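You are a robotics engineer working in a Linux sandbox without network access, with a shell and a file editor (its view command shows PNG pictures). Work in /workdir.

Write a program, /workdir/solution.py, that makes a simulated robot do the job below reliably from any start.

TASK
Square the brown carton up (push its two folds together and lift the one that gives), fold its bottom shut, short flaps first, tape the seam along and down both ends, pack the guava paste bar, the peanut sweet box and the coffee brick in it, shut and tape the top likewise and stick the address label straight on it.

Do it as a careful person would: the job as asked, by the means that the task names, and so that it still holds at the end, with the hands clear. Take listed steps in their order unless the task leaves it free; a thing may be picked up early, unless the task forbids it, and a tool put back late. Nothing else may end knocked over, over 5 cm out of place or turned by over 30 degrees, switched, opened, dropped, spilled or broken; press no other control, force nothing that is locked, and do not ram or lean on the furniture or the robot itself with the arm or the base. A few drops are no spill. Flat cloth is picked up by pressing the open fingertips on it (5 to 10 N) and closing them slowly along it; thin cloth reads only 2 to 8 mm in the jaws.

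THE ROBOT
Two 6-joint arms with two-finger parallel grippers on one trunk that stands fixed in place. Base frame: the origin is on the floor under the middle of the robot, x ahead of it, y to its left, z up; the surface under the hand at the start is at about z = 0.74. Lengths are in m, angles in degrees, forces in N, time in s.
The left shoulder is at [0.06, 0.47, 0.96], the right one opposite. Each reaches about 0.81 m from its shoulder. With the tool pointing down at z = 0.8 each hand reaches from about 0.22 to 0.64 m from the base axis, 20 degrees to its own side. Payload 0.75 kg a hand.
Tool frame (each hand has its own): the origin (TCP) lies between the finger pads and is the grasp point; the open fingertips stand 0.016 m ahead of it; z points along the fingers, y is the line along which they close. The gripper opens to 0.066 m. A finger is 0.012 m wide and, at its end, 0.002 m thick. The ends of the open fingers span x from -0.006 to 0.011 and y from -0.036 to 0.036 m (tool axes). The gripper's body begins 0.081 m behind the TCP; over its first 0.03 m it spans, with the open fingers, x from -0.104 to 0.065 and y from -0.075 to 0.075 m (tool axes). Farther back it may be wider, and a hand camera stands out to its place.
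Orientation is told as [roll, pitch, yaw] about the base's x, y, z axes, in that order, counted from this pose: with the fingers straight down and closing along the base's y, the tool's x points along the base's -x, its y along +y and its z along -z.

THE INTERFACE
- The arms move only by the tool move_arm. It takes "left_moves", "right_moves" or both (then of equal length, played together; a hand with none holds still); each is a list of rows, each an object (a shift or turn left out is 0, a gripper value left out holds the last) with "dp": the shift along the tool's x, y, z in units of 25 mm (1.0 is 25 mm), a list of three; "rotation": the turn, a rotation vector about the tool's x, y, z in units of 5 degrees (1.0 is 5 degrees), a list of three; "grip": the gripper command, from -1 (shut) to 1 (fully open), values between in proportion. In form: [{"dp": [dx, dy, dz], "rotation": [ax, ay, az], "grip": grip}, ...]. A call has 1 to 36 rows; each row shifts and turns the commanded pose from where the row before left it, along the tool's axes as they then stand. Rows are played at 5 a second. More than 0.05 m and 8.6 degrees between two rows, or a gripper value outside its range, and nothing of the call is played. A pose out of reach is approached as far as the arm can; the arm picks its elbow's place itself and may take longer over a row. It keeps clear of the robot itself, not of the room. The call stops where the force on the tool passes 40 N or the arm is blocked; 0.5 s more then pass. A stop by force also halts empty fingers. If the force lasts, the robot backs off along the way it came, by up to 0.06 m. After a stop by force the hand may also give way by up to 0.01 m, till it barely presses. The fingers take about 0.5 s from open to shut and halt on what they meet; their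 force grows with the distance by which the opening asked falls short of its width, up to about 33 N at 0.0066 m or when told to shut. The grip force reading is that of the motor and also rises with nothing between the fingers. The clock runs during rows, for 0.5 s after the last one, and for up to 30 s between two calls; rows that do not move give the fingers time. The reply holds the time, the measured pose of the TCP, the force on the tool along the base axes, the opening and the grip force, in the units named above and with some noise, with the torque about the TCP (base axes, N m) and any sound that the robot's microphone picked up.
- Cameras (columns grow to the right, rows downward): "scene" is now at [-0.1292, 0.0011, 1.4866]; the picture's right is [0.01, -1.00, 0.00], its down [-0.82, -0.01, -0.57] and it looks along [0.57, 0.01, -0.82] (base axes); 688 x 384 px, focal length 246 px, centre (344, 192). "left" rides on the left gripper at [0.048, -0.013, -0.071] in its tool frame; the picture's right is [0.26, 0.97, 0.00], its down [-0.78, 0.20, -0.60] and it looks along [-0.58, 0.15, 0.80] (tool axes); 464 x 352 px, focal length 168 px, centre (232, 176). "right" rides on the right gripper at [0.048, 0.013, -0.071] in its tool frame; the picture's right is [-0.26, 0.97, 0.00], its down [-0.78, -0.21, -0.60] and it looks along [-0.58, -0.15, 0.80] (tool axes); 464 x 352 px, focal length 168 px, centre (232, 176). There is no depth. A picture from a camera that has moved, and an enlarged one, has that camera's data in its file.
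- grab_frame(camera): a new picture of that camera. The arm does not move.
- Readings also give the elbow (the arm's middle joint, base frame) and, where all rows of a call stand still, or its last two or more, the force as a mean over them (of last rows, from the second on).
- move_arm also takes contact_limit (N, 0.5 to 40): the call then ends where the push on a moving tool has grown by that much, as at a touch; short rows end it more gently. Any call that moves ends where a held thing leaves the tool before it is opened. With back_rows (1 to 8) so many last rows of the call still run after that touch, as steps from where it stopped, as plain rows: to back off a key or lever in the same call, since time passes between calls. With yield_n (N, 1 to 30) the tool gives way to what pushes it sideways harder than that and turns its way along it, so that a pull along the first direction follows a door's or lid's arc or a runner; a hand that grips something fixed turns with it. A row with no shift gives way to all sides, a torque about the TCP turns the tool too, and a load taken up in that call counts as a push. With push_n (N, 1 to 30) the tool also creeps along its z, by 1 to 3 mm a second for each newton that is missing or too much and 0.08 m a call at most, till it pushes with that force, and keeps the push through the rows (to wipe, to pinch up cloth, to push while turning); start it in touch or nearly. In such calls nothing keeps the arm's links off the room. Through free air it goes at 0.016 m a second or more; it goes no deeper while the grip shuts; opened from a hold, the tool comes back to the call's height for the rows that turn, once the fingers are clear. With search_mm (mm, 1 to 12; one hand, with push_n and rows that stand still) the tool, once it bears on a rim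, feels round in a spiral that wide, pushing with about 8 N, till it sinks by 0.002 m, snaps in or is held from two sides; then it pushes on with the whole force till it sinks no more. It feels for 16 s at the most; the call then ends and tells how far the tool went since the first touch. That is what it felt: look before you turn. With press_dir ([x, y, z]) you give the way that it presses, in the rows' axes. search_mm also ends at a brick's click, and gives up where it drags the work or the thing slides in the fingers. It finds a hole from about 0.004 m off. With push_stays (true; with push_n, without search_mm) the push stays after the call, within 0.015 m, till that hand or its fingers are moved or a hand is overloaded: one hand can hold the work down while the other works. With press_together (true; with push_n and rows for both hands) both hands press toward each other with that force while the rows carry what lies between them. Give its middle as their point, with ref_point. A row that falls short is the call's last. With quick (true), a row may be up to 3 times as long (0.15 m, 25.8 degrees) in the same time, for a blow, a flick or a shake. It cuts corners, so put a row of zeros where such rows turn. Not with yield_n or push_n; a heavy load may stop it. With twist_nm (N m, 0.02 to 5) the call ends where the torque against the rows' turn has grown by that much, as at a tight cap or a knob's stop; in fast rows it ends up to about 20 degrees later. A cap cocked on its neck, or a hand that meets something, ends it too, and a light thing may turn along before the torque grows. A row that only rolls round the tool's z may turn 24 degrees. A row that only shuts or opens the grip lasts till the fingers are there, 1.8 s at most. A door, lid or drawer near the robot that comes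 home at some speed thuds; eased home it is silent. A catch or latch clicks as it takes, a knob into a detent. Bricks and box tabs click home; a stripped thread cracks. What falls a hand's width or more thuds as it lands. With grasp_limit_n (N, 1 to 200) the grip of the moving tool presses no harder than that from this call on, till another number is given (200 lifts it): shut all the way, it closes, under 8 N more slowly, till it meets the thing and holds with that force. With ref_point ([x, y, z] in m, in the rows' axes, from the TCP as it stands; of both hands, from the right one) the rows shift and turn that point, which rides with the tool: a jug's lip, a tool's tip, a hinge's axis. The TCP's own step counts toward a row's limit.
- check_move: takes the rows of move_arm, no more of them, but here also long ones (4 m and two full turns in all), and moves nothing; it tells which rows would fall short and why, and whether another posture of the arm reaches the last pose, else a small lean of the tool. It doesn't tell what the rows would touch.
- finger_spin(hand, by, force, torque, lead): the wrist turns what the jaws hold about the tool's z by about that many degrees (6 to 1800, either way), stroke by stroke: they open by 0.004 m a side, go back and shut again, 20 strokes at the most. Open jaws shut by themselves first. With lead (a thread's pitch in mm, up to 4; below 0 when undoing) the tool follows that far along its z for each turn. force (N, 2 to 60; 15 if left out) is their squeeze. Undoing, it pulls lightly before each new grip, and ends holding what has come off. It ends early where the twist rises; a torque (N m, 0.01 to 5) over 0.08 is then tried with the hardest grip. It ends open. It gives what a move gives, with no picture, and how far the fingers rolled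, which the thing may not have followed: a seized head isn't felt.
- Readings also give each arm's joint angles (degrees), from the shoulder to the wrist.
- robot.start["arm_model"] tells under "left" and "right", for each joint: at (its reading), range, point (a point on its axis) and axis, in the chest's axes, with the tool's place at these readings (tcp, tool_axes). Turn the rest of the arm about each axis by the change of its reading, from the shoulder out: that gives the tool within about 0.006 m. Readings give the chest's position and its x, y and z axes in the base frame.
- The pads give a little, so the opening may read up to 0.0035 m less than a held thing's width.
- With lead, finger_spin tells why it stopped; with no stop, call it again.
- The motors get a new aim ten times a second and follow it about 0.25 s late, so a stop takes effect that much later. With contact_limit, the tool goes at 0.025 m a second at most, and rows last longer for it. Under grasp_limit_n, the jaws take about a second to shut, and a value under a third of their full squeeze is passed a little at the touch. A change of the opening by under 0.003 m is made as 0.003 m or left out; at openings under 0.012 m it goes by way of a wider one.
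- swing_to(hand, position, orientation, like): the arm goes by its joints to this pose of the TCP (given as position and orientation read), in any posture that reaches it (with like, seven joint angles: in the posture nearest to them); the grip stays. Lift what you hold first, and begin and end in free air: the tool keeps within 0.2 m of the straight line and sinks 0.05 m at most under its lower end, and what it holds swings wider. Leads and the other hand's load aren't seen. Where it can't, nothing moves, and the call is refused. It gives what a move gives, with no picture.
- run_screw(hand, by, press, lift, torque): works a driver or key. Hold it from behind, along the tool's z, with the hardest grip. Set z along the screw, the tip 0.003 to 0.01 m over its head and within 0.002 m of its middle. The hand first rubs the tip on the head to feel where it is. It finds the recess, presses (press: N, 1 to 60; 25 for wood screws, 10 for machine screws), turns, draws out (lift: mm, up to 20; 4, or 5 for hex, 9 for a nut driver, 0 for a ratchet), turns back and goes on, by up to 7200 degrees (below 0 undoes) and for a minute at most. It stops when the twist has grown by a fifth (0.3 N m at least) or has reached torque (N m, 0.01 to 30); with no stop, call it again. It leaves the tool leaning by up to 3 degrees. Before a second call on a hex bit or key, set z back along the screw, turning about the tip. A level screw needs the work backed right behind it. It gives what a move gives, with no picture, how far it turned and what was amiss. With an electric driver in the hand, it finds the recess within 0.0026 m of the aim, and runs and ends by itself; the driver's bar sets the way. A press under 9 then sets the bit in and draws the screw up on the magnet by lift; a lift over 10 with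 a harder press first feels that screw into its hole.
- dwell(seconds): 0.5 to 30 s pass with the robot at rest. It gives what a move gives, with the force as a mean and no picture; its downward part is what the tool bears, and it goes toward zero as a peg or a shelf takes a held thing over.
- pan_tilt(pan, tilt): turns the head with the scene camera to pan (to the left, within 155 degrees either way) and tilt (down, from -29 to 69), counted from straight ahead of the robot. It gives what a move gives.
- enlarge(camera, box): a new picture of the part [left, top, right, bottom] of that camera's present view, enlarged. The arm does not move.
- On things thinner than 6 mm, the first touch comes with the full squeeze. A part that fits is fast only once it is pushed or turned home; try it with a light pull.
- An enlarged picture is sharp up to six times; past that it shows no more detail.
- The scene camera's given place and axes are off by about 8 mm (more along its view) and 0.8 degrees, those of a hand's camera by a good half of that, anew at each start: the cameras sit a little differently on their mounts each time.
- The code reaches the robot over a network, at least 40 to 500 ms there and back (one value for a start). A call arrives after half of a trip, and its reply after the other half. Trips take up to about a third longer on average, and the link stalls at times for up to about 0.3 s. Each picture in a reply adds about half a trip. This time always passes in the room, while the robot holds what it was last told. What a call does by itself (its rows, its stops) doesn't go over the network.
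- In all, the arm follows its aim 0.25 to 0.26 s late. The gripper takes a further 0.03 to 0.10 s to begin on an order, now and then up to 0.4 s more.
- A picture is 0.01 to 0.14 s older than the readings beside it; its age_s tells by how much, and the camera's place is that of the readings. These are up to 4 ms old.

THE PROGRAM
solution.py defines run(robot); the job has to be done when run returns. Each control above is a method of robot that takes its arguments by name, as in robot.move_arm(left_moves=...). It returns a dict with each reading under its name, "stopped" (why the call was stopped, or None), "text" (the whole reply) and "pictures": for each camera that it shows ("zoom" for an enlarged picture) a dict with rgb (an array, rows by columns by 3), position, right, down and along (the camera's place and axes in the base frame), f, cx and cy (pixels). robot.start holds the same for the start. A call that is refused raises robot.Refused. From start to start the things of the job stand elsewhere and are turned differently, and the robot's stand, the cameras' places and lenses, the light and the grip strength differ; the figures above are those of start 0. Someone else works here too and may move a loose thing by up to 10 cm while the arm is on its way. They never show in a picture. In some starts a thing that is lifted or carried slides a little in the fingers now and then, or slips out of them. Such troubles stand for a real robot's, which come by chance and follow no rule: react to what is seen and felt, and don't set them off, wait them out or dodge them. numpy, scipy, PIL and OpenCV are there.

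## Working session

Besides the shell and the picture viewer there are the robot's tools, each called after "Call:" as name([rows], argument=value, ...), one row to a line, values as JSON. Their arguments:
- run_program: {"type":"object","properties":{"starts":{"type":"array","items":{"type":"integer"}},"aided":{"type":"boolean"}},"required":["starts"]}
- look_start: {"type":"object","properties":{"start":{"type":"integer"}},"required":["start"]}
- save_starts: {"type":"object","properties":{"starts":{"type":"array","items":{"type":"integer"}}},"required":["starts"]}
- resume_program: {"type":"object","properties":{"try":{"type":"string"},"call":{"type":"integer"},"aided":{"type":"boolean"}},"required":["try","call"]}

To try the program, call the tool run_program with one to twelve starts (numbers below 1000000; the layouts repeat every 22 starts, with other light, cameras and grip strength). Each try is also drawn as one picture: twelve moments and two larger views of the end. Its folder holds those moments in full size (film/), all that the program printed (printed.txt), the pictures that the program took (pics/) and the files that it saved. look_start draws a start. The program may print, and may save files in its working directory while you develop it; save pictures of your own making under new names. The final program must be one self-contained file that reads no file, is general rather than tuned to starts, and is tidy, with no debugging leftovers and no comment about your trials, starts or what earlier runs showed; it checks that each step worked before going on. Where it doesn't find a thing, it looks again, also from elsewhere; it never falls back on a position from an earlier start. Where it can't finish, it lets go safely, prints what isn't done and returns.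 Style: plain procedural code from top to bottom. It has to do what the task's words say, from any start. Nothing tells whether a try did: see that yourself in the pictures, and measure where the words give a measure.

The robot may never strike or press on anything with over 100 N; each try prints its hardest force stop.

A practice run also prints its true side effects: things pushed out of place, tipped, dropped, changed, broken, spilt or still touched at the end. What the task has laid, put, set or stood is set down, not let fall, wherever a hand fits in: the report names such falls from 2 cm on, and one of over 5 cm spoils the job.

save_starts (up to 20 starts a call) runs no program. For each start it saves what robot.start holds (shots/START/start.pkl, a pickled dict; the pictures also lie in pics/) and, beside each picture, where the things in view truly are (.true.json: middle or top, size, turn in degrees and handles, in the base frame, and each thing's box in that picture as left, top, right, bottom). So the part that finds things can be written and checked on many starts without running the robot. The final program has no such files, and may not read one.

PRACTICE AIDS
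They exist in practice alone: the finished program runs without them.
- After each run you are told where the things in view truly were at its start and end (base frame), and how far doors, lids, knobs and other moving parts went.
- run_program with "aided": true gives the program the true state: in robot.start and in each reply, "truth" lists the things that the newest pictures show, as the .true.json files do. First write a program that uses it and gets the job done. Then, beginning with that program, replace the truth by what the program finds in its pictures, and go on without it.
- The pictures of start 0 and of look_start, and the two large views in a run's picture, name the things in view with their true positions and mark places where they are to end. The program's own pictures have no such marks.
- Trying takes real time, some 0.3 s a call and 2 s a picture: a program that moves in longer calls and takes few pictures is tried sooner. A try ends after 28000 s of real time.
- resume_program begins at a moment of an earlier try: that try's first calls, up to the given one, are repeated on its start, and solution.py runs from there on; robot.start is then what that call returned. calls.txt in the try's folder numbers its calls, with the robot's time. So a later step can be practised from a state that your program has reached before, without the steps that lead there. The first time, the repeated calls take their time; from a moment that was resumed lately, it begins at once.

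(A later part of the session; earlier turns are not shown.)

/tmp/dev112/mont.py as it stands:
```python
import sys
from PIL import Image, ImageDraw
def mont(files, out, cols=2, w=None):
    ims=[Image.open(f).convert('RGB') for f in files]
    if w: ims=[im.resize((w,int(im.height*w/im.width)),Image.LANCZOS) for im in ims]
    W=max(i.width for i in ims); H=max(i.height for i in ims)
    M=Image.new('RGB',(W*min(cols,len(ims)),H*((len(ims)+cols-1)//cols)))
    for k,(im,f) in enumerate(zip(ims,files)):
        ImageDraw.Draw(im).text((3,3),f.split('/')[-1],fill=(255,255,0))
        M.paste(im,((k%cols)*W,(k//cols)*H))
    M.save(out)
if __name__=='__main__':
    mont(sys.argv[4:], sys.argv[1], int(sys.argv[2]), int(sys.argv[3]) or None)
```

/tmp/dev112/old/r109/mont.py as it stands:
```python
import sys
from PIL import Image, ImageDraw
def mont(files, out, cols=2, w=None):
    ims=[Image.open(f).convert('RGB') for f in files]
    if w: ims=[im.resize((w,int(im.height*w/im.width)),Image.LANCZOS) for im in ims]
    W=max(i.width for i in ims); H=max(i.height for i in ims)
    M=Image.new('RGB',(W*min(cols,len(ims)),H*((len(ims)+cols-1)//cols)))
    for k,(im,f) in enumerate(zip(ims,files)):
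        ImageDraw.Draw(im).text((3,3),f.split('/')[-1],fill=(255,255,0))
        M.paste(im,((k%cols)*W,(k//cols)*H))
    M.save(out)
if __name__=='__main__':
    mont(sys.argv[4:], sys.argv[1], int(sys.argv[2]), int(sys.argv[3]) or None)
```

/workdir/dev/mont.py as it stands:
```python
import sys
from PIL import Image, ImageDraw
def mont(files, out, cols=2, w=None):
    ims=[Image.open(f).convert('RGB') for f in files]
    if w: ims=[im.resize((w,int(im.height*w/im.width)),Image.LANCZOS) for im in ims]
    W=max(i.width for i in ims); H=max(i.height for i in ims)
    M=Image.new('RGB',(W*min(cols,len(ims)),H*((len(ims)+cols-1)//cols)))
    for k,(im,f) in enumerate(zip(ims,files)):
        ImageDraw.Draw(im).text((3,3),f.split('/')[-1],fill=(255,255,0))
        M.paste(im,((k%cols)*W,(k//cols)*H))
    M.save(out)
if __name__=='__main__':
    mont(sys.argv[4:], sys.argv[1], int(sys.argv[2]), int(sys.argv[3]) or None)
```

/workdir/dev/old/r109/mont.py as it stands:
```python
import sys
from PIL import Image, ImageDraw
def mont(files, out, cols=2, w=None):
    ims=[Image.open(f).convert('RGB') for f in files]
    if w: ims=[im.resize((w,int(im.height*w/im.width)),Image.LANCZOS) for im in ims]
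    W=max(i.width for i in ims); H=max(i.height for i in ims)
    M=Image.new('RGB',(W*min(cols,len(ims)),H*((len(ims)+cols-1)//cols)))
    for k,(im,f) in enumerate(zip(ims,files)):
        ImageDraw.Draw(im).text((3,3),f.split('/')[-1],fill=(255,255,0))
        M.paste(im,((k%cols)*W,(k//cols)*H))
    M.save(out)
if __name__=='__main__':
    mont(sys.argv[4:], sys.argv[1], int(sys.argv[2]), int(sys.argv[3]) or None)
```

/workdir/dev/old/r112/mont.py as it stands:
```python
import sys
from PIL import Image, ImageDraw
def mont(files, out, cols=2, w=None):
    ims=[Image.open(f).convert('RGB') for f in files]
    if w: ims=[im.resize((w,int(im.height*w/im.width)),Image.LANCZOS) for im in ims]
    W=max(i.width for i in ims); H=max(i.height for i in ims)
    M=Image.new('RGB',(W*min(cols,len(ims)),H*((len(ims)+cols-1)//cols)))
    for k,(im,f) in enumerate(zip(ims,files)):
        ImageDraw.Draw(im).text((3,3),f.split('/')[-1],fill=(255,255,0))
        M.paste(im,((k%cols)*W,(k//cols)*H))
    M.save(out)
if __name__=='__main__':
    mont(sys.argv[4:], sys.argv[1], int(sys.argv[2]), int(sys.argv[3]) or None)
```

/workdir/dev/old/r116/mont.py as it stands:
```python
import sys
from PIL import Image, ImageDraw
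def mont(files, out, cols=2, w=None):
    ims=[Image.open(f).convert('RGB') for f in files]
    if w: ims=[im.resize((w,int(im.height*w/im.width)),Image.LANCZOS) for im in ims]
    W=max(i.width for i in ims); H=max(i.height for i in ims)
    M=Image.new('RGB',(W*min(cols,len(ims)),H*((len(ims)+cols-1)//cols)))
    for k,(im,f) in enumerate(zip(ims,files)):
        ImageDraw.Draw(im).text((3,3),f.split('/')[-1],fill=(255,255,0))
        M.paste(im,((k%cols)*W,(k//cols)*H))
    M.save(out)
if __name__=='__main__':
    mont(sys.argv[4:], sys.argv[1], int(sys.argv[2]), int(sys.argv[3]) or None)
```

Call:
run_program(starts=[8009,8025,8017,8027,8040,8026])

```text
start 8009: the program ran to its end; ended at 1156 s after 791 calls; force stops 1, the hardest at 44 N; side effects: none; picture: runs/179_start8009/film.png
truly, at the start (base frame, m): guava paste bar middle [0.355, 0.343, 0.759], turned 89.0 degrees; brown carton inside top [0.455, 0.06, 0.828], turned -90.0 degrees; peanut sweet box middle [0.623, 0.376, 0.759], turned -100.0 degrees; coffee brick middle [0.682, 0.245, 0.761], turned 6.0 degrees; address label middle [0.575, -0.48, 0.815], turned -90.0 degrees; brown carton back bottom flap middle [0.406, -0.11, 0.752], turned to 0.0 degrees (shut 90.0, open 0.0); brown carton front bottom flap middle [0.406, 0.06, 0.742], turned to 0.0 degrees (shut 90.0, open 0.0); brown carton back wall middle [0.5, -0.11, 0.752], turned to 178.0 degrees (shut 90.0, open 0.0); brown carton left bottom flap middle [0.41, 0.095, 0.749], turned to 0.0 degrees (shut 90.0, open 0.0); brown carton left wall middle [0.5, 0.095, 0.749], turned to 2.0 degrees (shut 90.0, open 0.0); brown carton back top flap middle [0.594, -0.11, 0.752], turned to 0.0 degrees (shut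 90.0, open 0.0); brown carton front top flap middle [0.594, 0.06, 0.742], turned to 0.0 degrees (shut 90.0, open 0.0); brown carton left top flap middle [0.59, 0.095, 0.749], turned to 0.0 degrees (shut 90.0, open 0.0); red tape gun middle [0.499, -0.326, 0.769], turned 2.0 degrees
truly, at the end (base frame, m): brown carton middle [0.471, 0.036, 0.792], turned -24.0 degrees; guava paste bar middle [0.527, -0.065, 0.766], turned 67.0 degrees; brown carton inside top [0.437, -0.043, 0.748], turned -24.0 degrees; peanut sweet box middle [0.36, -0.008, 0.766], turned -117.0 degrees; coffee brick middle [0.439, -0.036, 0.764], turned 67.0 degrees; address label middle [0.422, -0.071, 0.845], turned -113.0 degrees; label feeder middle [0.601, -0.48, 0.777], turned -90.0 degrees; red tape gun middle [0.501, -0.326, 0.769], turned 1.0 degrees
truly, parts that move: brown carton back bottom flap turns from 90 (shut) to 0 (open) degrees: 0 at the start, 0 to 90.4 on the way, 90 at the end; brown carton front bottom flap turns from 90 (shut) to 0 (open) degrees: 0 at the start, 0 to 90.3 on the way, 90 at the end; brown carton back wall turns from 90 (shut) to 0 (open) degrees: 178 at the start, 45 to 178 on the way, 90.3 at the end; brown carton left bottom flap turns from 90 (shut) to 0 (open) degrees: 0 at the start, 0 to 142.3 on the way, 89.7 at the end; brown carton left wall turns from 90 (shut) to 0 (open) degrees: 2 at the start, 2 to 135 on the way, 89.7 at the end; brown carton back top flap turns from 90 (shut) to 0 (open) degrees: 0 at the start, -1.2 to 90.3 on the way, 90.1 at the end; brown carton front top flap turns from 90 (shut) to 0 (open) degrees: 0 at the start, 0 to 90.3 on the way, 90.2 at the end; brown carton left top flap turns from 90 (shut) to 0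 (open) degrees: 0 at the start, 0 to 127.9 on the way, 89.9 at the end
gains {'scene': array([0.9921, 1.0067, 1.0013])}
TROUBLE #206 309s a move was cut short (stopped in row 18 (right hand): the held thing left the tool) | tape:1495 lay_gun:1268 glide:277
fetch [  0.5505  -0.3652 148.2382] 270 0.199 0.305 0.326
hold (-10, 0) [ 0.6544 -0.4295  0.76  ] [   6.   59.   52.   -7.   61. -139.]
TROUBLE #219 322s something was moved while the hand was on its way | tape:1485 fetch_gun:1341 stays:779
fetch [  0.5353  -0.3504 151.3428] 270 0.181 0.282 0.303
hold (0, 0) [ 0.6426 -0.409   0.76  ] [   6.   64.   41.    0.   75. -145.]
TROUBLE #232 337s something was moved while the hand was on its way | tape:1485 fetch_gun:1341 stays:779
fetch [  0.5354  -0.3499 151.552 ] 270 0.181 0.281 0.302
hold (0, 0) [ 0.6429 -0.4081  0.76  ] [   6.   64.   41.    0.   75. -145.]
TROUBLE #245 351s something was moved while the hand was on its way | tape:1485 fetch_gun:1341 stays:779
fetch [  0.3287  -0.1854 -90.0678] 180 0.104 0.0 0.0
TROUBLE #260 373s a move was cut short (stopped in row 15 (right hand): the force on the tool passed its limit at 44 N (the readings are from after the stop)) | tape:1485 fetch_gun:1333 clear_gun:1317 drag_gun:1300
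fetch [  0.6314  -0.4247 167.4199] 90 0.292 0.385 0.406
fetch [  0.4581  -0.2718 144.0868] 0 0.094 0.174 0.197
hold (0, 0) [ 0.5693 -0.3314  0.769 ] [  15.   49.   70.    0.   61. -129.]
ALL DONE 1156s

start 8025: the program ran to its end; ended at 1049 s after 699 calls; force stops 1, the hardest at 40 N; side effects: none; picture: runs/179_start8025/film.png
truly, at the start (base frame, m): guava paste bar middle [0.387, 0.344, 0.759], turned -101.0 degrees; brown carton inside top [0.399, 0.023, 0.828], turned -77.0 degrees; peanut sweet box middle [0.527, 0.366, 0.759], turned -174.0 degrees; coffee brick middle [0.678, 0.248, 0.761], turned 118.0 degrees; address label middle [0.654, -0.488, 0.815], turned -122.0 degrees; brown carton front bottom flap middle [0.351, 0.012, 0.742], turned to 0.0 degrees (shut 90.0, open 0.0); brown carton left bottom flap middle [0.347, 0.047, 0.749], turned to 0.0 degrees (shut 90.0, open 0.0); brown carton back bottom flap middle [0.39, -0.153, 0.752], turned to 0.0 degrees (shut 90.0, open 0.0); brown carton left wall middle [0.434, 0.068, 0.749], turned to 2.0 degrees (shut 90.0, open 0.0); brown carton back wall middle [0.481, -0.132, 0.752], turned to 178.0 degrees (shut 90.0, open 0.0); brown carton front top flap middle [0.534, 0.055, 0.742], turned to 0.0 degrees (shut 90.0, open 0.0); brown carton left top flap middle [0.522, 0.088, 0.749], turned to 0.0 degrees (shut 90.0, open 0.0); brown carton back top flap middle [0.572, -0.111, 0.752], turned to 0.0 degrees (shut 90.0, open 0.0); red tape gun middle [0.535, -0.296, 0.769], turned -8.0 degrees
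truly, at the end (base frame, m): brown carton middle [0.466, 0.035, 0.792], turned -24.0 degrees; guava paste bar middle [0.514, -0.062, 0.766], turned -116.0 degrees; brown carton inside top [0.431, -0.044, 0.748], turned -24.0 degrees; peanut sweet box middle [0.357, 0.003, 0.766], turned -114.0 degrees; coffee brick middle [0.434, -0.03, 0.764], turned -113.0 degrees; address label middle [0.417, -0.077, 0.845], turned -113.0 degrees; label feeder middle [0.676, -0.502, 0.777], turned -122.0 degrees; red tape gun middle [0.537, -0.296, 0.769], turned -9.0 degrees
truly, parts that move: brown carton front bottom flap turns from 90 (shut) to 0 (open) degrees: 0 at the start, 0 to 90.3 on the way, 90 at the end; brown carton left bottom flap turns from 90 (shut) to 0 (open) degrees: 0 at the start, -0.1 to 143.6 on the way, 89.7 at the end; brown carton back bottom flap turns from 90 (shut) to 0 (open) degrees: 0 at the start, 0 to 90.3 on the way, 90 at the end; brown carton left wall turns from 90 (shut) to 0 (open) degrees: 2 at the start, 2 to 135 on the way, 90.2 at the end; brown carton back wall turns from 90 (shut) to 0 (open) degrees: 178 at the start, 45 to 178 on the way, 89.8 at the end; brown carton front top flap turns from 90 (shut) to 0 (open) degrees: 0 at the start, -1.5 to 90.3 on the way, 90.2 at the end; brown carton left top flap turns from 90 (shut) to 0 (open) degrees: 0 at the start, -0.1 to 128.6 on the way, 89.9 at the end; brown carton back top flap turns from 90 (shut) to 0 (open) degrees: 0 at the start, -1.2 to 90.3 on the way, 90.1 at the end
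gains {'scene': array([1.0266, 1.0021, 0.972 ])}
TROUBLE #104 137s a move was cut short (stopped in row 3 (right hand): the force on the tool passed its limit at 40 N (the readings are from after the stop)) | square:941 open_up:907
ALL DONE 1048s

start 8017: the program ran to its end; ended at 1241 s after 774 calls; force stops 0; side effects: none; picture: runs/179_start8017/film.png
truly, at the start (base frame, m): brown carton middle [0.488, 0.082, 0.742], turned -89.0 degrees; guava paste bar middle [0.417, 0.5, 0.759], turned 121.0 degrees; brown carton inside top [0.443, 0.081, 0.828], turned -89.0 degrees; peanut sweet box middle [0.413, 0.354, 0.759], turned 125.0 degrees; coffee brick middle [0.624, 0.364, 0.761], turned 2.0 degrees; address label middle [0.45, -0.482, 0.815], turned -89.0 degrees; brown carton back bottom flap middle [0.397, -0.09, 0.752], turned to 0.0 degrees (shut 90.0, open 0.0); brown carton front bottom flap middle [0.394, 0.08, 0.742], turned to 0.0 degrees (shut 90.0, open 0.0); brown carton left bottom flap middle [0.397, 0.115, 0.749], turned to 0.0 degrees (shut 90.0, open 0.0); brown carton back wall middle [0.491, -0.088, 0.752], turned to 178.0 degrees (shut 90.0, open 0.0); brown carton left wall middle [0.487, 0.117, 0.749], turned to 2.0 degrees (shut 90.0, open 0.0); brown carton back top flap middle [0.585, -0.086, 0.752], turned to 0.0 degrees (shut 90.0, open 0.0); brown carton front top flap middle [0.581, 0.084, 0.742], turned to 0.0 degrees (shut 90.0, open 0.0); brown carton left top flap middle [0.577, 0.119, 0.749], turned to 0.0 degrees (shut 90.0, open 0.0); red tape gun middle [0.507, -0.276, 0.769], turned 10.0 degrees
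truly, at the end (base frame, m): brown carton middle [0.476, 0.042, 0.792], turned -23.0 degrees; guava paste bar middle [0.532, -0.061, 0.766], turned 67.0 degrees; brown carton inside top [0.442, -0.038, 0.748], turned -23.0 degrees; peanut sweet box middle [0.37, 0.006, 0.766], turned 65.0 degrees; coffee brick middle [0.45, -0.026, 0.764], turned 67.0 degrees; address label middle [0.436, -0.078, 0.845], turned -113.0 degrees; label feeder middle [0.476, -0.482, 0.777], turned -89.0 degrees; red tape gun middle [0.512, -0.278, 0.769], turned 9.0 degrees
truly, parts that move: brown carton back bottom flap turns from 90 (shut) to 0 (open) degrees: 0 at the start, 0 to 90.6 on the way, 90 at the end; brown carton front bottom flap turns from 90 (shut) to 0 (open) degrees: 0 at the start, -1.3 to 90.6 on the way, 90 at the end; brown carton left bottom flap turns from 90 (shut) to 0 (open) degrees: 0 at the start, 0 to 141.4 on the way, 89.7 at the end; brown carton back wall turns from 90 (shut) to 0 (open) degrees: 178 at the start, 45 to 178 on the way, 90.2 at the end; brown carton left wall turns from 90 (shut) to 0 (open) degrees: 2 at the start, 2 to 135 on the way, 89.8 at the end; brown carton back top flap turns from 90 (shut) to 0 (open) degrees: 0 at the start, -1.2 to 90.3 on the way, 90 at the end; brown carton front top flap turns from 90 (shut) to 0 (open) degrees: 0 at the start, -1.5 to 90.3 on the way, 90.2 at the end; brown carton left top flap turns from 90 (shut) to 0 (open) degrees: 0 at the start, 0 to 127.9 on the way, 89.9 at the end
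gains {'scene': array([1.024 , 0.9857, 0.9908])}
TROUBLE #313 509s the tape is not all along the seam and down both ends | tape:1498
ALL DONE 1240s

start 8027: the program ran to its end; ended at 979 s after 644 calls; force stops 0; side effects: none; picture: runs/179_start8027/film.png
truly, at the start (base frame, m): guava paste bar middle [0.407, 0.328, 0.759], turned 85.0 degrees; brown carton inside top [0.439, 0.077, 0.828], turned -90.0 degrees; peanut sweet box middle [0.533, 0.393, 0.759], turned 80.0 degrees; coffee brick middle [0.669, 0.314, 0.761], turned 0.0 degrees; address label middle [0.608, -0.496, 0.815], turned -87.0 degrees; brown carton back bottom flap middle [0.39, -0.093, 0.752], turned to 0.0 degrees (shut 90.0, open 0.0); brown carton left bottom flap middle [0.394, 0.112, 0.749], turned to 0.0 degrees (shut 90.0, open 0.0); brown carton front bottom flap middle [0.39, 0.077, 0.742], turned to 0.0 degrees (shut 90.0, open 0.0); brown carton back wall middle [0.484, -0.093, 0.752], turned to 178.0 degrees (shut 90.0, open 0.0); brown carton left wall middle [0.484, 0.112, 0.749], turned to 2.0 degrees (shut 90.0, open 0.0); brown carton back top flap middle [0.578, -0.093, 0.752], turned to 0.0 degrees (shut 90.0, open 0.0); brown carton left top flap middle [0.574, 0.112, 0.749], turned to 0.0 degrees (shut 90.0, open 0.0)
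truly, at the end (base frame, m): brown carton middle [0.476, 0.038, 0.792], turned -23.0 degrees; guava paste bar middle [0.526, -0.061, 0.766], turned 66.0 degrees; brown carton inside top [0.442, -0.042, 0.748], turned -23.0 degrees; peanut sweet box middle [0.37, 0.002, 0.766], turned 64.0 degrees; coffee brick middle [0.444, -0.033, 0.764], turned 67.0 degrees; address label middle [0.439, -0.086, 0.846], turned -113.0 degrees; label feeder middle [0.634, -0.495, 0.777], turned -87.0 degrees; red tape gun middle [0.522, -0.321, 0.769], turned 6.0 degrees
truly, parts that move: brown carton back bottom flap turns from 90 (shut) to 0 (open) degrees: 0 at the start, 0 to 90.3 on the way, 90 at the end; brown carton left bottom flap turns from 90 (shut) to 0 (open) degrees: 0 at the start, 0 to 143.7 on the way, 89.7 at the end; brown carton front bottom flap turns from 90 (shut) to 0 (open) degrees: 0 at the start, -0.6 to 90.3 on the way, 90 at the end; brown carton back wall turns from 90 (shut) to 0 (open) degrees: 178 at the start, 45 to 178 on the way, 89.8 at the end; brown carton left wall turns from 90 (shut) to 0 (open) degrees: 2 at the start, 2 to 135 on the way, 90.2 at the end; brown carton back top flap turns from 90 (shut) to 0 (open) degrees: 0 at the start, -1.2 to 90.3 on the way, 90.1 at the end; brown carton left top flap turns from 90 (shut) to 0 (open) degrees: 0 at the start, 0 to 128 on the way, 89.9 at the end; brown carton right wall turns from 90 (shut) to 0 (open) degrees: 2 at the start, 2 to 135 on the way, 90.2 at the end
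gains {'scene': array([0.9739, 0.9874, 1.0399])}
ALL DONE 978s

start 8040: the program ran to its end; ended at 1039 s after 635 calls; force stops 0; side effects: none; picture: runs/179_start8040/film.png
truly, at the start (base frame, m): guava paste bar middle [0.294, 0.388, 0.759], turned 45.0 degrees; brown carton inside top [0.327, 0.099, 0.828], turned -64.0 degrees; peanut sweet box middle [0.406, 0.364, 0.759], turned -98.0 degrees; coffee brick middle [0.606, 0.372, 0.761], turned 27.0 degrees; address label middle [0.601, -0.431, 0.815], turned -90.0 degrees; brown carton left top flap middle [0.432, 0.19, 0.749], turned to 0.0 degrees (shut 90.0, open 0.0); brown carton front top flap middle [0.451, 0.16, 0.742], turned to 0.0 degrees (shut 90.0, open 0.0); brown carton back bottom flap middle [0.359, -0.075, 0.752], turned to 0.0 degrees (shut 90.0, open 0.0); brown carton left wall middle [0.351, 0.15, 0.749], turned to 2.0 degrees (shut 90.0, open 0.0); brown carton front bottom flap middle [0.283, 0.077, 0.742], turned to 0.0 degrees (shut 90.0, open 0.0); brown carton left bottom flap middle [0.271, 0.11, 0.749], turned to 0.0 degrees (shut 90.0, open 0.0); brown carton back wall middle [0.443, -0.034, 0.752], turned to 178.0 degrees (shut 90.0, open 0.0); brown carton back top flap middle [0.527, 0.008, 0.752], turned to 0.0 degrees (shut 90.0, open 0.0); red tape gun middle [0.383, -0.267, 0.769], turned -6.0 degrees
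truly, at the end (base frame, m): brown carton middle [0.466, 0.043, 0.792], turned -23.0 degrees; guava paste bar middle [0.519, -0.059, 0.766], turned -113.0 degrees; brown carton inside top [0.432, -0.037, 0.748], turned -23.0 degrees; peanut sweet box middle [0.36, 0.007, 0.766], turned -112.0 degrees; coffee brick middle [0.44, -0.024, 0.764], turned 68.0 degrees; address label middle [0.419, -0.072, 0.845], turned -112.0 degrees; label feeder middle [0.627, -0.432, 0.777], turned -90.0 degrees; red tape gun middle [0.4, -0.274, 0.769], turned -10.0 degrees
truly, parts that move: brown carton left top flap turns from 90 (shut) to 0 (open) degrees: 0 at the start, 0 to 128 on the way, 89.9 at the end; brown carton front top flap turns from 90 (shut) to 0 (open) degrees: 0 at the start, -1.5 to 90.3 on the way, 90.2 at the end; brown carton back bottom flap turns from 90 (shut) to 0 (open) degrees: 0 at the start, 0 to 90.3 on the way, 90 at the end; brown carton left wall turns from 90 (shut) to 0 (open) degrees: 2 at the start, 2 to 135 on the way, 90.1 at the end; brown carton front bottom flap turns from 90 (shut) to 0 (open) degrees: 0 at the start, -1.2 to 90.4 on the way, 90 at the end; brown carton left bottom flap turns from 90 (shut) to 0 (open) degrees: 0 at the start, 0 to 142.7 on the way, 89.7 at the end; brown carton back wall turns from 90 (shut) to 0 (open) degrees: 178 at the start, 45 to 178 on the way, 89.9 at the end; brown carton back top flap turns from 90 (shut) to 0 (open) degrees: 0 at the start, -1.7 to 90.3 on the way, 90.2 at the end
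gains {'scene': array([1.0159, 0.9952, 0.989 ])}
ALL DONE 1038s

start 8026: the program ran to its end; ended at 942 s after 653 calls; force stops 0; side effects: none; picture: runs/179_start8026/film.png
truly, at the start (base frame, m): brown carton middle [0.424, 0.057, 0.742], turned -92.0 degrees; guava paste bar middle [0.41, 0.29, 0.759], turned -177.0 degrees; brown carton inside top [0.379, 0.059, 0.828], turned -92.0 degrees; peanut sweet box middle [0.601, 0.38, 0.759], turned 136.0 degrees; coffee brick middle [0.697, 0.156, 0.761], turned -80.0 degrees; address label middle [0.548, -0.488, 0.815], turned -121.0 degrees; brown carton left wall middle [0.425, 0.093, 0.749], turned to 2.0 degrees (shut 90.0, open 0.0); brown carton left bottom flap middle [0.335, 0.096, 0.749], turned to 0.0 degrees (shut 90.0, open 0.0); brown carton left top flap middle [0.515, 0.089, 0.749], turned to 0.0 degrees (shut 90.0, open 0.0); brown carton front bottom flap middle [0.33, 0.061, 0.742], turned to 0.0 degrees (shut 90.0, open 0.0); brown carton front top flap middle [0.517, 0.054, 0.742], turned to 0.0 degrees (shut 90.0, open 0.0); brown carton back bottom flap middle [0.324, -0.109, 0.752], turned to 0.0 degrees (shut 90.0, open 0.0); brown carton back wall middle [0.417, -0.112, 0.752], turned to 178.0 degrees (shut 90.0, open 0.0); brown carton back top flap middle [0.511, -0.116, 0.752], turned to 0.0 degrees (shut 90.0, open 0.0); red tape gun middle [0.485, -0.306, 0.769], turned 6.0 degrees
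truly, at the end (base frame, m): brown carton middle [0.469, 0.037, 0.792], turned -23.0 degrees; guava paste bar middle [0.523, -0.06, 0.766], turned 67.0 degrees; brown carton inside top [0.435, -0.043, 0.748], turned -23.0 degrees; peanut sweet box middle [0.36, 0.002, 0.766], turned -112.0 degrees; coffee brick middle [0.441, -0.03, 0.764], turned 68.0 degrees; address label middle [0.429, -0.073, 0.845], turned -112.0 degrees; label feeder middle [0.57, -0.502, 0.777], turned -121.0 degrees; red tape gun middle [0.484, -0.307, 0.769], turned 5.0 degrees
truly, parts that move: brown carton left wall turns from 90 (shut) to 0 (open) degrees: 2 at the start, 2 to 135 on the way, 90 at the end; brown carton left bottom flap turns from 90 (shut) to 0 (open) degrees: 0 at the start, 0 to 144 on the way, 89.7 at the end; brown carton left top flap turns from 90 (shut) to 0 (open) degrees: 0 at the start, 0 to 129.4 on the way, 89.9 at the end; brown carton front bottom flap turns from 90 (shut) to 0 (open) degrees: 0 at the start, -0.1 to 90.3 on the way, 90 at the end; brown carton front top flap turns from 90 (shut) to 0 (open) degrees: 0 at the start, -1.5 to 90.3 on the way, 90.2 at the end; brown carton back bottom flap turns from 90 (shut) to 0 (open) degrees: 0 at the start, 0 to 90.3 on the way, 90 at the end; brown carton back wall turns from 90 (shut) to 0 (open) degrees: 178 at the start, 45 to 178 on the way, 90 at the end; brown carton back top flap turns from 90 (shut) to 0 (open) degrees: 0 at the start, -2.2 to 90.3 on the way, 90.1 at the end
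gains {'scene': array([0.9651, 0.9831, 1.054 ])}
ALL DONE 941s
```

```bash
cd /workdir/dev; R=../runs/179_start8009; awk '/TROUBLE #206/,/STEP 6/' $R/log.txt | grep -v roll | cut -c1-170 | head -90; ls $R | grep png | tr '\n' ' '
```

```text
TROUBLE #206 309s a move was cut short (stopped in row 18 (right hand): the held thing left the tool) | tape:1495 lay_gun:1268 glide:277
at 309s |l 323 6 945 lag -0,-0,0 F0,-1,24 w42.9 |r 410 -270 1100 lag 0,0,0 F-0,1,-0  
   seen brown5 scene [397 -29  61] moved [1 0 0] vis 0.94 col 0.97 spilt 0.02
   seen red3 scene [ 550 -365  148  276] moved [-9  6 -2  6] vis 0.80 col 0.93 spilt 0.14
   seen red3 scene [ 550 -365  148  280] moved [0 0 0 3] vis 0.80 col 0.93 spilt 0.14
fetch [  0.5505  -0.3652 148.2382] 270 0.199 0.305 0.326
hold (-10, 0) [ 0.6544 -0.4295  0.76  ] [   6.   59.   52.   -7.   61. -139.]
   seen stays red3 right [ 520 -352  149] moved [-31  13   1] vis 0.88 col 0.77 spilt 0.25
   seen stays notblue3 right [ 564 -374  147] moved [13 -8 -2] vis 0.77 col 1.00 spilt 0.22
TROUBLE #219 322s something was moved while the hand was on its way | tape:1485 fetch_gun:1341 stays:779
at 322s |l 386 528 1100 lag -0,-1,-2 F2,1,-3 w42.9 |r 660 -428 829 lag -5,-2,-24 F-2,2,25 w60.3  
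   seen brown5 scene [397 -28  61] moved [0 0 0] vis 0.94 col 0.97 spilt 0.02
   seen red3 right [ 535 -350  151  301] moved [ 32 -48  -3  31] vis 0.88 col 0.90 spilt 0.15
   seen red3 right [ 535 -350  151  304] moved [ 1 -1  0  3] vis 0.89 col 0.90 spilt 0.16
fetch [  0.5353  -0.3504 151.3428] 270 0.181 0.282 0.303
hold (0, 0) [ 0.6426 -0.409   0.76  ] [   6.   64.   41.    0.   75. -145.]
   seen stays red3 right [ 520 -349  147] moved [-15   1  -5] vis 0.88 col 0.79 spilt 0.31
TROUBLE #232 337s something was moved while the hand was on its way | tape:1485 fetch_gun:1341 stays:779
at 337s |l 386 528 1102 lag -0,-1,-4 F2,0,-0 w42.9 |r 644 -410 828 lag -2,1,-23 F-19,-0,28 w61.1  
   seen brown5 scene [397 -28  61] moved [0 0 0] vis 0.94 col 0.97 spilt 0.02
   seen red3 right [ 536 -351  152  269] moved [ 35 -52  -3  -1] vis 0.89 col 0.90 spilt 0.15
   seen red3 right [ 535 -350  152  273] moved [0 1 0 4] vis 0.87 col 0.90 spilt 0.15
fetch [  0.5354  -0.3499 151.552 ] 270 0.181 0.281 0.302
hold (0, 0) [ 0.6429 -0.4081  0.76  ] [   6.   64.   41.    0.   75. -145.]
   seen stays red3 right [ 520 -349  147] moved [-16   0  -5] vis 0.88 col 0.78 spilt 0.33
TROUBLE #245 351s something was moved while the hand was on its way | tape:1485 fetch_gun:1341 stays:779
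at 351s |l 386 529 1103 lag 0,-1,-5 F2,-0,0 w42.9 |r 644 -409 828 lag -1,1,-23 F-4,1,28 w60.8  
   seen brown5 scene [398 -28  61] moved [0 0 0] vis 0.94 col 0.97 spilt 0.02
   seen red4 right [ 329 -185  -91  211] moved [-20 106 -34  31] vis 0.77 col 0.87 spilt 0.23
   seen red4 right [ 329 -185  -90  212] moved [0 0 1 1] vis 0.76 col 0.85 spilt 0.22
fetch [  0.3287  -0.1854 -90.0678] 180 0.104 0.0 0.0
ongun 370s |r 326 -218 764 lag 3,-1,61 F-4,-2,4  
  stop: row 15 (right hand): passed its limit at 44 N 
TROUBLE #260 373s a move was cut short (stopped in row 15 (right hand): the force on the tool passed its limit at 44 N (the readings are from after the stop)) | tape:1485
at 373s |l 385 529 1104 lag 1,-1,-5 F1,-0,1 w42.9 |r 325 -302 757 lag 0,0,0 F-7,-1,15  
   seen brown5 scene [398 -28  61] moved [0 0 0] vis 0.94 col 0.97 spilt 0.02
   seen red3 scene [ 630 -424  167   96] moved [ 2 -1  1  6] vis 0.62 col 0.86 spilt 0.09
   seen red3 scene [ 631 -425  167   99] moved [ 2 -1  0  3] vis 0.62 col 0.86 spilt 0.09
fetch [  0.6314  -0.4247 167.4199] 90 0.292 0.385 0.406
ongun 388s |r 604 -424 833 lag -6,7,37 F-0,-2,7  
dragged 394s |r 480 -321 798 lag -9,-1,72 F6,-0,12  
   seen brown5 scene [398 -29  61] moved [0 0 0] vis 0.94 col 0.97 spilt 0.02
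   seen red3 scene [ 458 -272  144    8] moved [-6  4  0  8] vis 0.99 col 0.92 spilt 0.06
   seen red3 scene [ 458 -272  144   10] moved [0 0 0 3] vis 0.99 col 0.92 spilt 0.06
fetch [  0.4581  -0.2718 144.0868] 0 0.094 0.174 0.197
hold (0, 0) [ 0.5693 -0.3314  0.769 ] [  15.   49.   70.    0.   61. -129.]
   seen stays red3 right [ 460 -275  145] moved [ 2 -3  0] vis 0.89 col 0.88 spilt 0.02
gripped 406s |r 571 -335 767 lag 1,1,2 F-8,-2,3 w21.6  
hanging 412s |r 498 -356 1087 lag -3,1,2 F4,0,-7 w21.6  
tilted 420s |r 537 -341 1063 lag -2,1,6 F10,3,-4 w21.6  
down 432s |r 301 -337 775 lag -6,-3,6 F-3,-2,3 w21.6  
   seen red3 scene [ 425 -322    0    1] moved [-3  5  3  1] vis 1.00 col 0.95 spilt 0.02
   seen red3 scene [ 425 -322    0    2] moved [0 0 0 1] vis 0.99 col 0.95 spilt 0.02
   seen brown5 scene [396 -28  61] moved [-1  1  0] vis 0.94 col 0.97 spilt 0.02
   seen stays brown5 scene [397 -28  61] moved [0 0 0] vis 0.94 col 0.98 spilt 0.02
carried 451s |l 341 81 830 lag -0,-1,0 F-3,6,4 |r 476 -161 834 lag -1,1,-1 F-8,-2,2  
   seen brown5 scene [407 -38  62] moved [-3  2 -1] vis 0.94 col 0.97 spilt 0.02
   seen red3 scene [ 425 -322    0    6] moved [-3  5  3  6] vis 0.99 col 0.95 spilt 0.02
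   seen red3 scene [ 425 -321    0    9] moved [-1  0  0  3] vis 0.99 col 0.95 spilt 0.02
   slant 20
   seen stays red3 right [ 424 -324   -1] moved [-1 -3 -1] vis 1.00 col 0.95 spilt 0.01
shut 470s |r 377 -342 763 lag -1,1,-0 F-0,0,4 w21.8  
eased 475s |r 377 -343 933 lag -1,2,0 F1,1,-9 w21.8  
eased 477s |r 377 -343 933 lag -1,2,-0 F2,1,-8 w21.8  
   seen stays brown5 scene [406 -37  62] moved [-1  1  0] vis 0.94 col 0.98 spilt 0.02
   seen stays brown5 scene [408 -36  62] moved [1 2 0] vis 0.78 col 0.98 spilt 0.02
held 497s |l 338 -6 946 lag 0,0,0 F1,-3,22 w42.9  
   seen stays brown5 scene [406 -35  61] moved [-1  3 -1] vis 0.70 col 0.97 spilt 0.00
   seam [-0.002 -0.4  ] 0.39200002
   gun [ 4.086  0.151  2.212 -0.965 -2.26  -0.126] [0.896 0.84  0.071]
laid 585s |r 456 -343 761 lag -7,1,15 F-2,-0,5 w21.6  
   seen red3 scene [ 508 -323    0    7] moved [-8  4  2  7] vis 0.99 col 0.95 spilt 0.05
   seen red3 scene [ 508 -323    0   11] moved [0 0 0 4] vis 0.99 col 0.95 spilt 0.05
   seen brown5 scene [406 -36  62] moved [0 1 0] vis 0.80 col 0.98 spilt 0.00
   tape [0.24  0.228 0.242 0.242 0.239 0.244 0.24  0.244 0.247 0.258 0.26  0.257 0.37  0.362]
   tape [0.101 0.112]
STEP 6 #407 608s turning the carton over [[0.4064901223107523, -0.03634754628586905, 61.97443030466046], 0.187, 90, 90, 90, [0.49977718779839425, -0.32313061810773785, 1.
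film.png s01_table.png s02_stand.png s03_stays_red3.png s04_fit.png s05_fit.png s06_trouble.png s07_poor_red3.png s08_stays_notblue3.png s09_trouble.png s10_poor_red3.png s11_poor_red3.png s12_trouble.png s13_poor_red3.png s14_poor_red3.png s15_trouble.png s16_poor_red4.png s17_poor_red4.png s18_ongun.png s19_trouble.png s20_poor_red3.png s21_poor_red3.png s22_ongun.png s23_dragged.png s24_poor_red3.png s25_gripped.png s26_hanging.png s27_tilted.png s28_down.png s29_stays_red3.png s30_fit.png s31_fit.png s32_taped.png s33_far.png s34_caged.png s35_flipped.png s36_stays_red1.png s37_entry.png s38_entry2.png s39_inside.png s40_stays_orange1.png s41_entry.png s42_entry2.png s43_inside.png s44_stays_green1.png s45_stays_green1.png s46_entry.png s47_entry2.png s48_inside.png s49_stays_red3.png s50_fit.png s51_fit.png s52_taped.png s53_far.png s54_pinch.png s55_peeled.png s56_poor_white1.png s57_over.png s58_down.png s59_anchored.png s60_off.png s61_label.png s62_label.png 
```

```bash
cd /workdir/dev; R=../runs/179_start8009; python3 mont.py /tmp/m.png 3 560 $R/s06_trouble.png $R/s07_poor_red3.png $R/s09_trouble.png $R/s10_poor_red3.png $R/s16_poor_red4.png $R/s18_ongun.png $R/s19_trouble.png $R/s20_poor_red3.png $R/s23_dragged.png; grep -B3 -A3 "TROUBLE #313" ../runs/179_start8017/log.txt | cut -c1-200
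```

```text
   seen red3 scene [ 517 -279    8   14] moved [0 0 0 3] vis 0.99 col 0.96 spilt 0.04
   seen brown5 scene [409 -40  62] moved [ 0 -1  0] vis 0.93 col 0.99 spilt 0.08
   tape [ 0.283  0.068  0.001 -0.02  -0.016  0.002 -0.007 -0.022 -0.021 -0.003 -0.013  0.293 -0.004 -0.009]
TROUBLE #313 509s the tape is not all along the seam and down both ends | tape:1498
at 509s |l 385 528 1096 lag 1,-0,2 F6,1,2 w45.9 |r 386 -527 1096 lag -0,-0,2 F-5,1,-5 w52.7  
   seen brown5 scene [409 -41  63] moved [ 1 -1  0] vis 0.93 col 0.99 spilt 0.08
   seen brown5 scene [408 -41  62] moved [-1  0  0] vis 0.93 col 0.99 spilt 0.08
```

View /tmp/m.png

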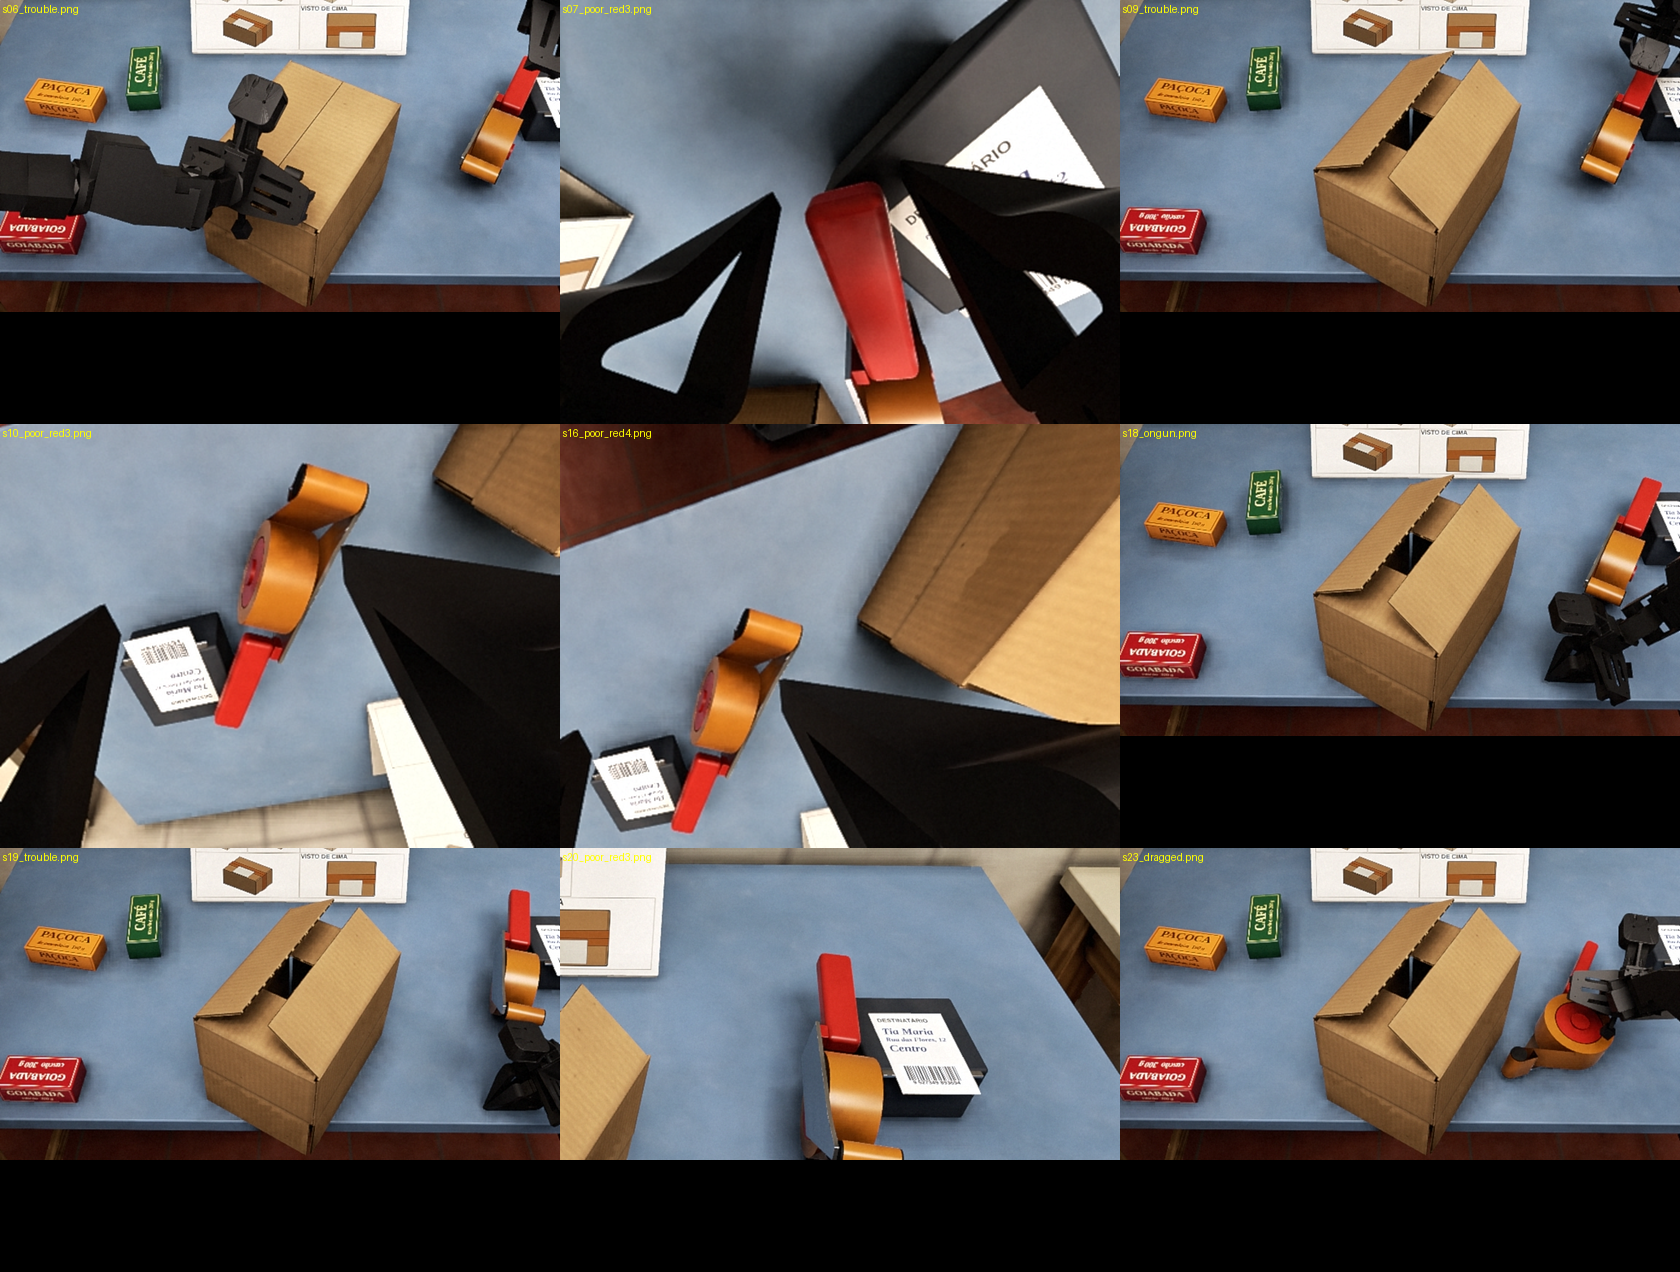

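```bash
cd /workdir/dev; R=../runs/179_start8009; grep -B14 "TROUBLE #206" $R/log.txt | cut -c1-200; sed -n 198,208p $R/calls.txt; echo; awk '/STEP 5/,/TROUBLE #313/' ../runs/179_start8017/log.txt | cut -c1-150; python3 mont.py /tmp/m.png 3 600 $R/s04_fit.png $R/s05_fit.png ../runs/179_start8017/s0[4-8]*.png
```

```text
   seen red3 scene [ 501 -321    2    5] moved [-4  5  2  5] vis 0.99 col 0.95 spilt 0.04
   seen red3 scene [ 501 -320    2   10] moved [0 0 0 5] vis 0.99 col 0.95 spilt 0.04
   slant 20
   seen stays red3 right [ 500 -323    2] moved [-1 -3  0] vis 0.99 col 0.95 spilt 0.01
shut 278s |r 455 -342 765 lag -1,1,-2 F-1,-1,6 w21.8  
eased 282s |r 455 -341 931 lag -1,-0,2 F4,2,-8 w21.8  
eased 284s |r 455 -341 932 lag -1,-0,1 F4,1,-9 w21.6  
   seen stays brown5 scene [397 -28  61] moved [ 0  0 -1] vis 0.93 col 0.97 spilt 0.02
   seen stays brown5 scene [398 -27  61] moved [ 1  2 -1] vis 0.78 col 0.98 spilt 0.02
held 301s |l 322 6 945 lag 0,0,0 F-0,-3,22 w42.9  HEARD thud
   seen stays brown5 scene [397 -27  60] moved [ 1  2 -1] vis 0.71 col 0.98 spilt 0.00
   seam [-0.002 -0.4  ] 0.3930277
   gun [25.241  2.682 19.029 -0.936 -3.298 -0.444] [0.458 0.527 0.065]
  stop: row 18 (right hand): the held thing left the tool
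TROUBLE #206 309s a move was cut short (stopped in row 18 (right hand): the held thing left the tool) | tape:1495 lay_gun:1268 glide:277
198 297.7 s move_arm
199 298.9 s move_arm
200 301.4 s move_arm
201 301.4 s enlarge
202 301.7 s enlarge
203 301.9 s grab_frame
204 302.0 s enlarge
205 304.3 s move_arm
206 308.7 s move_arm
207 308.8 s enlarge
208 309.9 s move_arm

STEP 5 #198 319s taping the bottom [[0.3944266157910489, -0.031590114494509415, 61.79514138018555], 0.187, 80, 52, 52]
   seen brown5 scene [392 -28  62] moved [-2  4  0] vis 0.93 col 0.99 spilt 0.05
   seen stays brown5 scene [393 -28  62] moved [ 0 -1  0] vis 0.94 col 0.99 spilt 0.06
carried 331s |l 340 80 830 lag 1,-0,1 F-4,6,3 |r 474 -160 834 lag 0,1,-1 F-10,-3,2  
   seen brown5 scene [409 -40  62] moved [-1  0 -1] vis 0.94 col 0.99 spilt 0.07
   seen red3 scene [ 505 -278   10   11] moved [-1 -2 -1 11] vis 0.99 col 0.96 spilt 0.04
   seen red3 scene [ 505 -278    9   13] moved [0 0 0 2] vis 0.99 col 0.96 spilt 0.04
   slant 20
   seen stays red3 right [ 504 -278   10] moved [ 0 -1  0] vis 1.00 col 0.95 spilt 0.00
shut 352s |r 461 -304 763 lag 0,1,-0 F2,0,5 w21.9  
eased 357s |r 461 -305 930 lag 0,2,3 F4,2,-8 w21.9  
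eased 359s |r 461 -304 931 lag 0,1,2 F0,-0,-8 w21.9  
   seen stays brown5 scene [410 -40  62] moved [1 0 0] vis 0.93 col 0.99 spilt 0.06
   seen stays brown5 scene [409 -39  62] moved [0 1 0] vis 0.79 col 0.99 spilt 0.02
held 377s |l 335 -5 947 lag 0,0,0 F1,-2,22 w42.9  
   seen stays brown5 scene [408 -39  62] moved [-1  1  0] vis 0.71 col 0.98 spilt 0.05
   seam [-0.001 -0.   ] 0.39699614
   gun [ 9.924  0.071 11.415 -1.682 -5.337  0.157] [0.893 0.852 0.056]
   roll -180,-62,3 at -176,-172,-81 F 1,0,-2 w21.6 
   roll -126,-53,9 at -120,3,-51 F -12,13,-1 w21.9 
   roll -126,-53,9 at -108,7,-50 F -12,13,-2 w23.0 
   roll -126,-31,9 at -108,5,-26 F 0,-10,-8 w23.0 HEARD rip
   roll -126,-8,9 at -108,4,-9 F 1,-13,-11 w23.0 HEARD rip
   roll -130,20,9 at -127,6,18 F 7,-15,-14 w21.6 
  !reach right [ 0.5273 -0.0884  1.1566] [ 34.  40.  17.  15.  88. -23.]
   roll -95,24,0 at -95,6,23 F -4,6,1 w21.6 
   roll -92,12,0 at -92,9,18 F -7,11,14 w21.6 HEARD rip
   roll -74,12,0 at -72,10,18 F -7,10,14 w21.6 
   roll -74,12,0 at -72,10,18 F -6,10,14 w21.6 
   roll -74,12,0 at -73,10,18 F -5,5,10 w21.6 
   roll -56,12,0 at -56,12,18 F -6,9,14 w21.6 
   roll -56,12,0 at -56,12,18 F -5,8,15 w21.6 
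   roll -56,12,0 at -56,12,18 F -6,10,16 w21.6 
   roll -38,12,0 at -35,12,18 F -5,9,11 w21.6 
   roll -38,12,0 at -35,12,18 F -6,9,15 w21.6 
   roll -38,12,0 at -36,12,17 F -6,9,15 w21.6 
   roll -20,12,0 at -18,12,17 F -6,9,14 w21.6 
   roll -20,12,0 at -18,12,17 F -6,11,16 w21.6 
   roll -20,12,0 at -18,12,18 F -5,9,15 w21.6 
   roll 0,12,0 at 3,13,18 F -3,4,9 w21.6 HEARD snap
   roll 0,12,0 at 3,13,18 F -4,8,15 w21.6 
   roll 0,12,0 at 3,13,18 F -5,8,15 w21.6 
   roll 20,12,0 at 25,13,18 F -4,9,13 w21.6 
   roll 20,12,0 at 25,13,18 F -4,9,14 w21.6 
   roll 20,12,0 at 25,13,18 F -3,8,16 w21.6 
   roll 40,12,0 at 46,12,18 F -3,5,9 w21.6 
   roll 40,12,0 at 46,13,17 F -3,8,15 w21.6 
   roll 40,12,0 at 46,13,17 F -3,8,16 w21.6 
   roll 60,12,0 at 65,13,17 F -1,3,8 w21.6 
   roll 60,12,0 at 65,13,17 F -3,9,16 w21.6 
   roll 60,12,0 at 65,13,17 F -3,7,15 w21.6 
   roll 78,12,0 at 81,13,17 F -1,3,9 w21.6 
   roll 78,12,0 at 81,13,17 F -3,9,15 w21.6 
   roll 78,12,0 at 81,13,17 F -2,6,15 w21.6 
   roll 96,12,0 at 98,13,17 F -2,6,8 w21.6 
   roll 96,12,0 at 99,13,17 F -3,7,16 w21.6 
   roll 96,12,0 at 99,13,17 F -3,8,15 w21.6 
   roll 113,12,0 at 126,10,14 F -0,1,7 w21.6 HEARD rip
   roll 113,36,0 at 125,6,23 F -0,-13,-12 w21.6 
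   roll 157,-10,56 at 160,12,-16 F 8,11,-1 w21.6 
   roll 152,-20,56 at 148,13,-25 F 14,17,-3 w21.6 
   roll 130,-20,56 at 139,13,-23 F 14,13,-4 w21.9 
   roll 130,-18,56 at 135,15,-18 F 9,4,-8 w22.1 
   roll 130,-16,56 at 129,15,-12 F 9,4,-8 w23.0 
   roll 130,-42,56 at 129,16,-36 F 6,0,1 w23.0 
   roll 130,-42,56 at 129,16,-37 F 8,0,-1 w23.0 
   roll 128,-42,46 at 126,15,-38 F 14,14,-2 w23.0 
   roll 128,-42,38 at 127,14,-38 F 14,13,-0 w23.0 HEARD snap, rip, snap
   roll 128,-42,32 at 128,13,-40 F 14,13,0 w23.0 
   roll 130,35,55 at 126,7,29 F 1,4,-7 w22.7 
laid 494s |r 455 -306 767 lag -9,-0,10 F1,0,4 w21.6  
   seen red3 scene [ 517 -279    8   11] moved [ 0 -2 -2 11] vis 0.99 col 0.96 spilt 0.04
   seen red3 scene [ 517 -279    8   14] moved [0 0 0 3] vis 0.99 col 0.96 spilt 0.04
   seen brown5 scene [409 -40  62] moved [ 0 -1  0] vis 0.93 col 0.99 spilt 0.08
   tape [ 0.283  0.068  0.001 -0.02  -0.016  0.002 -0.007 -0.022 -0.021 -0.003 -0.013  0.293 -0.004 -0.009]
TROUBLE #313 509s the tape is not all along the seam and down both ends | tape:1498
```

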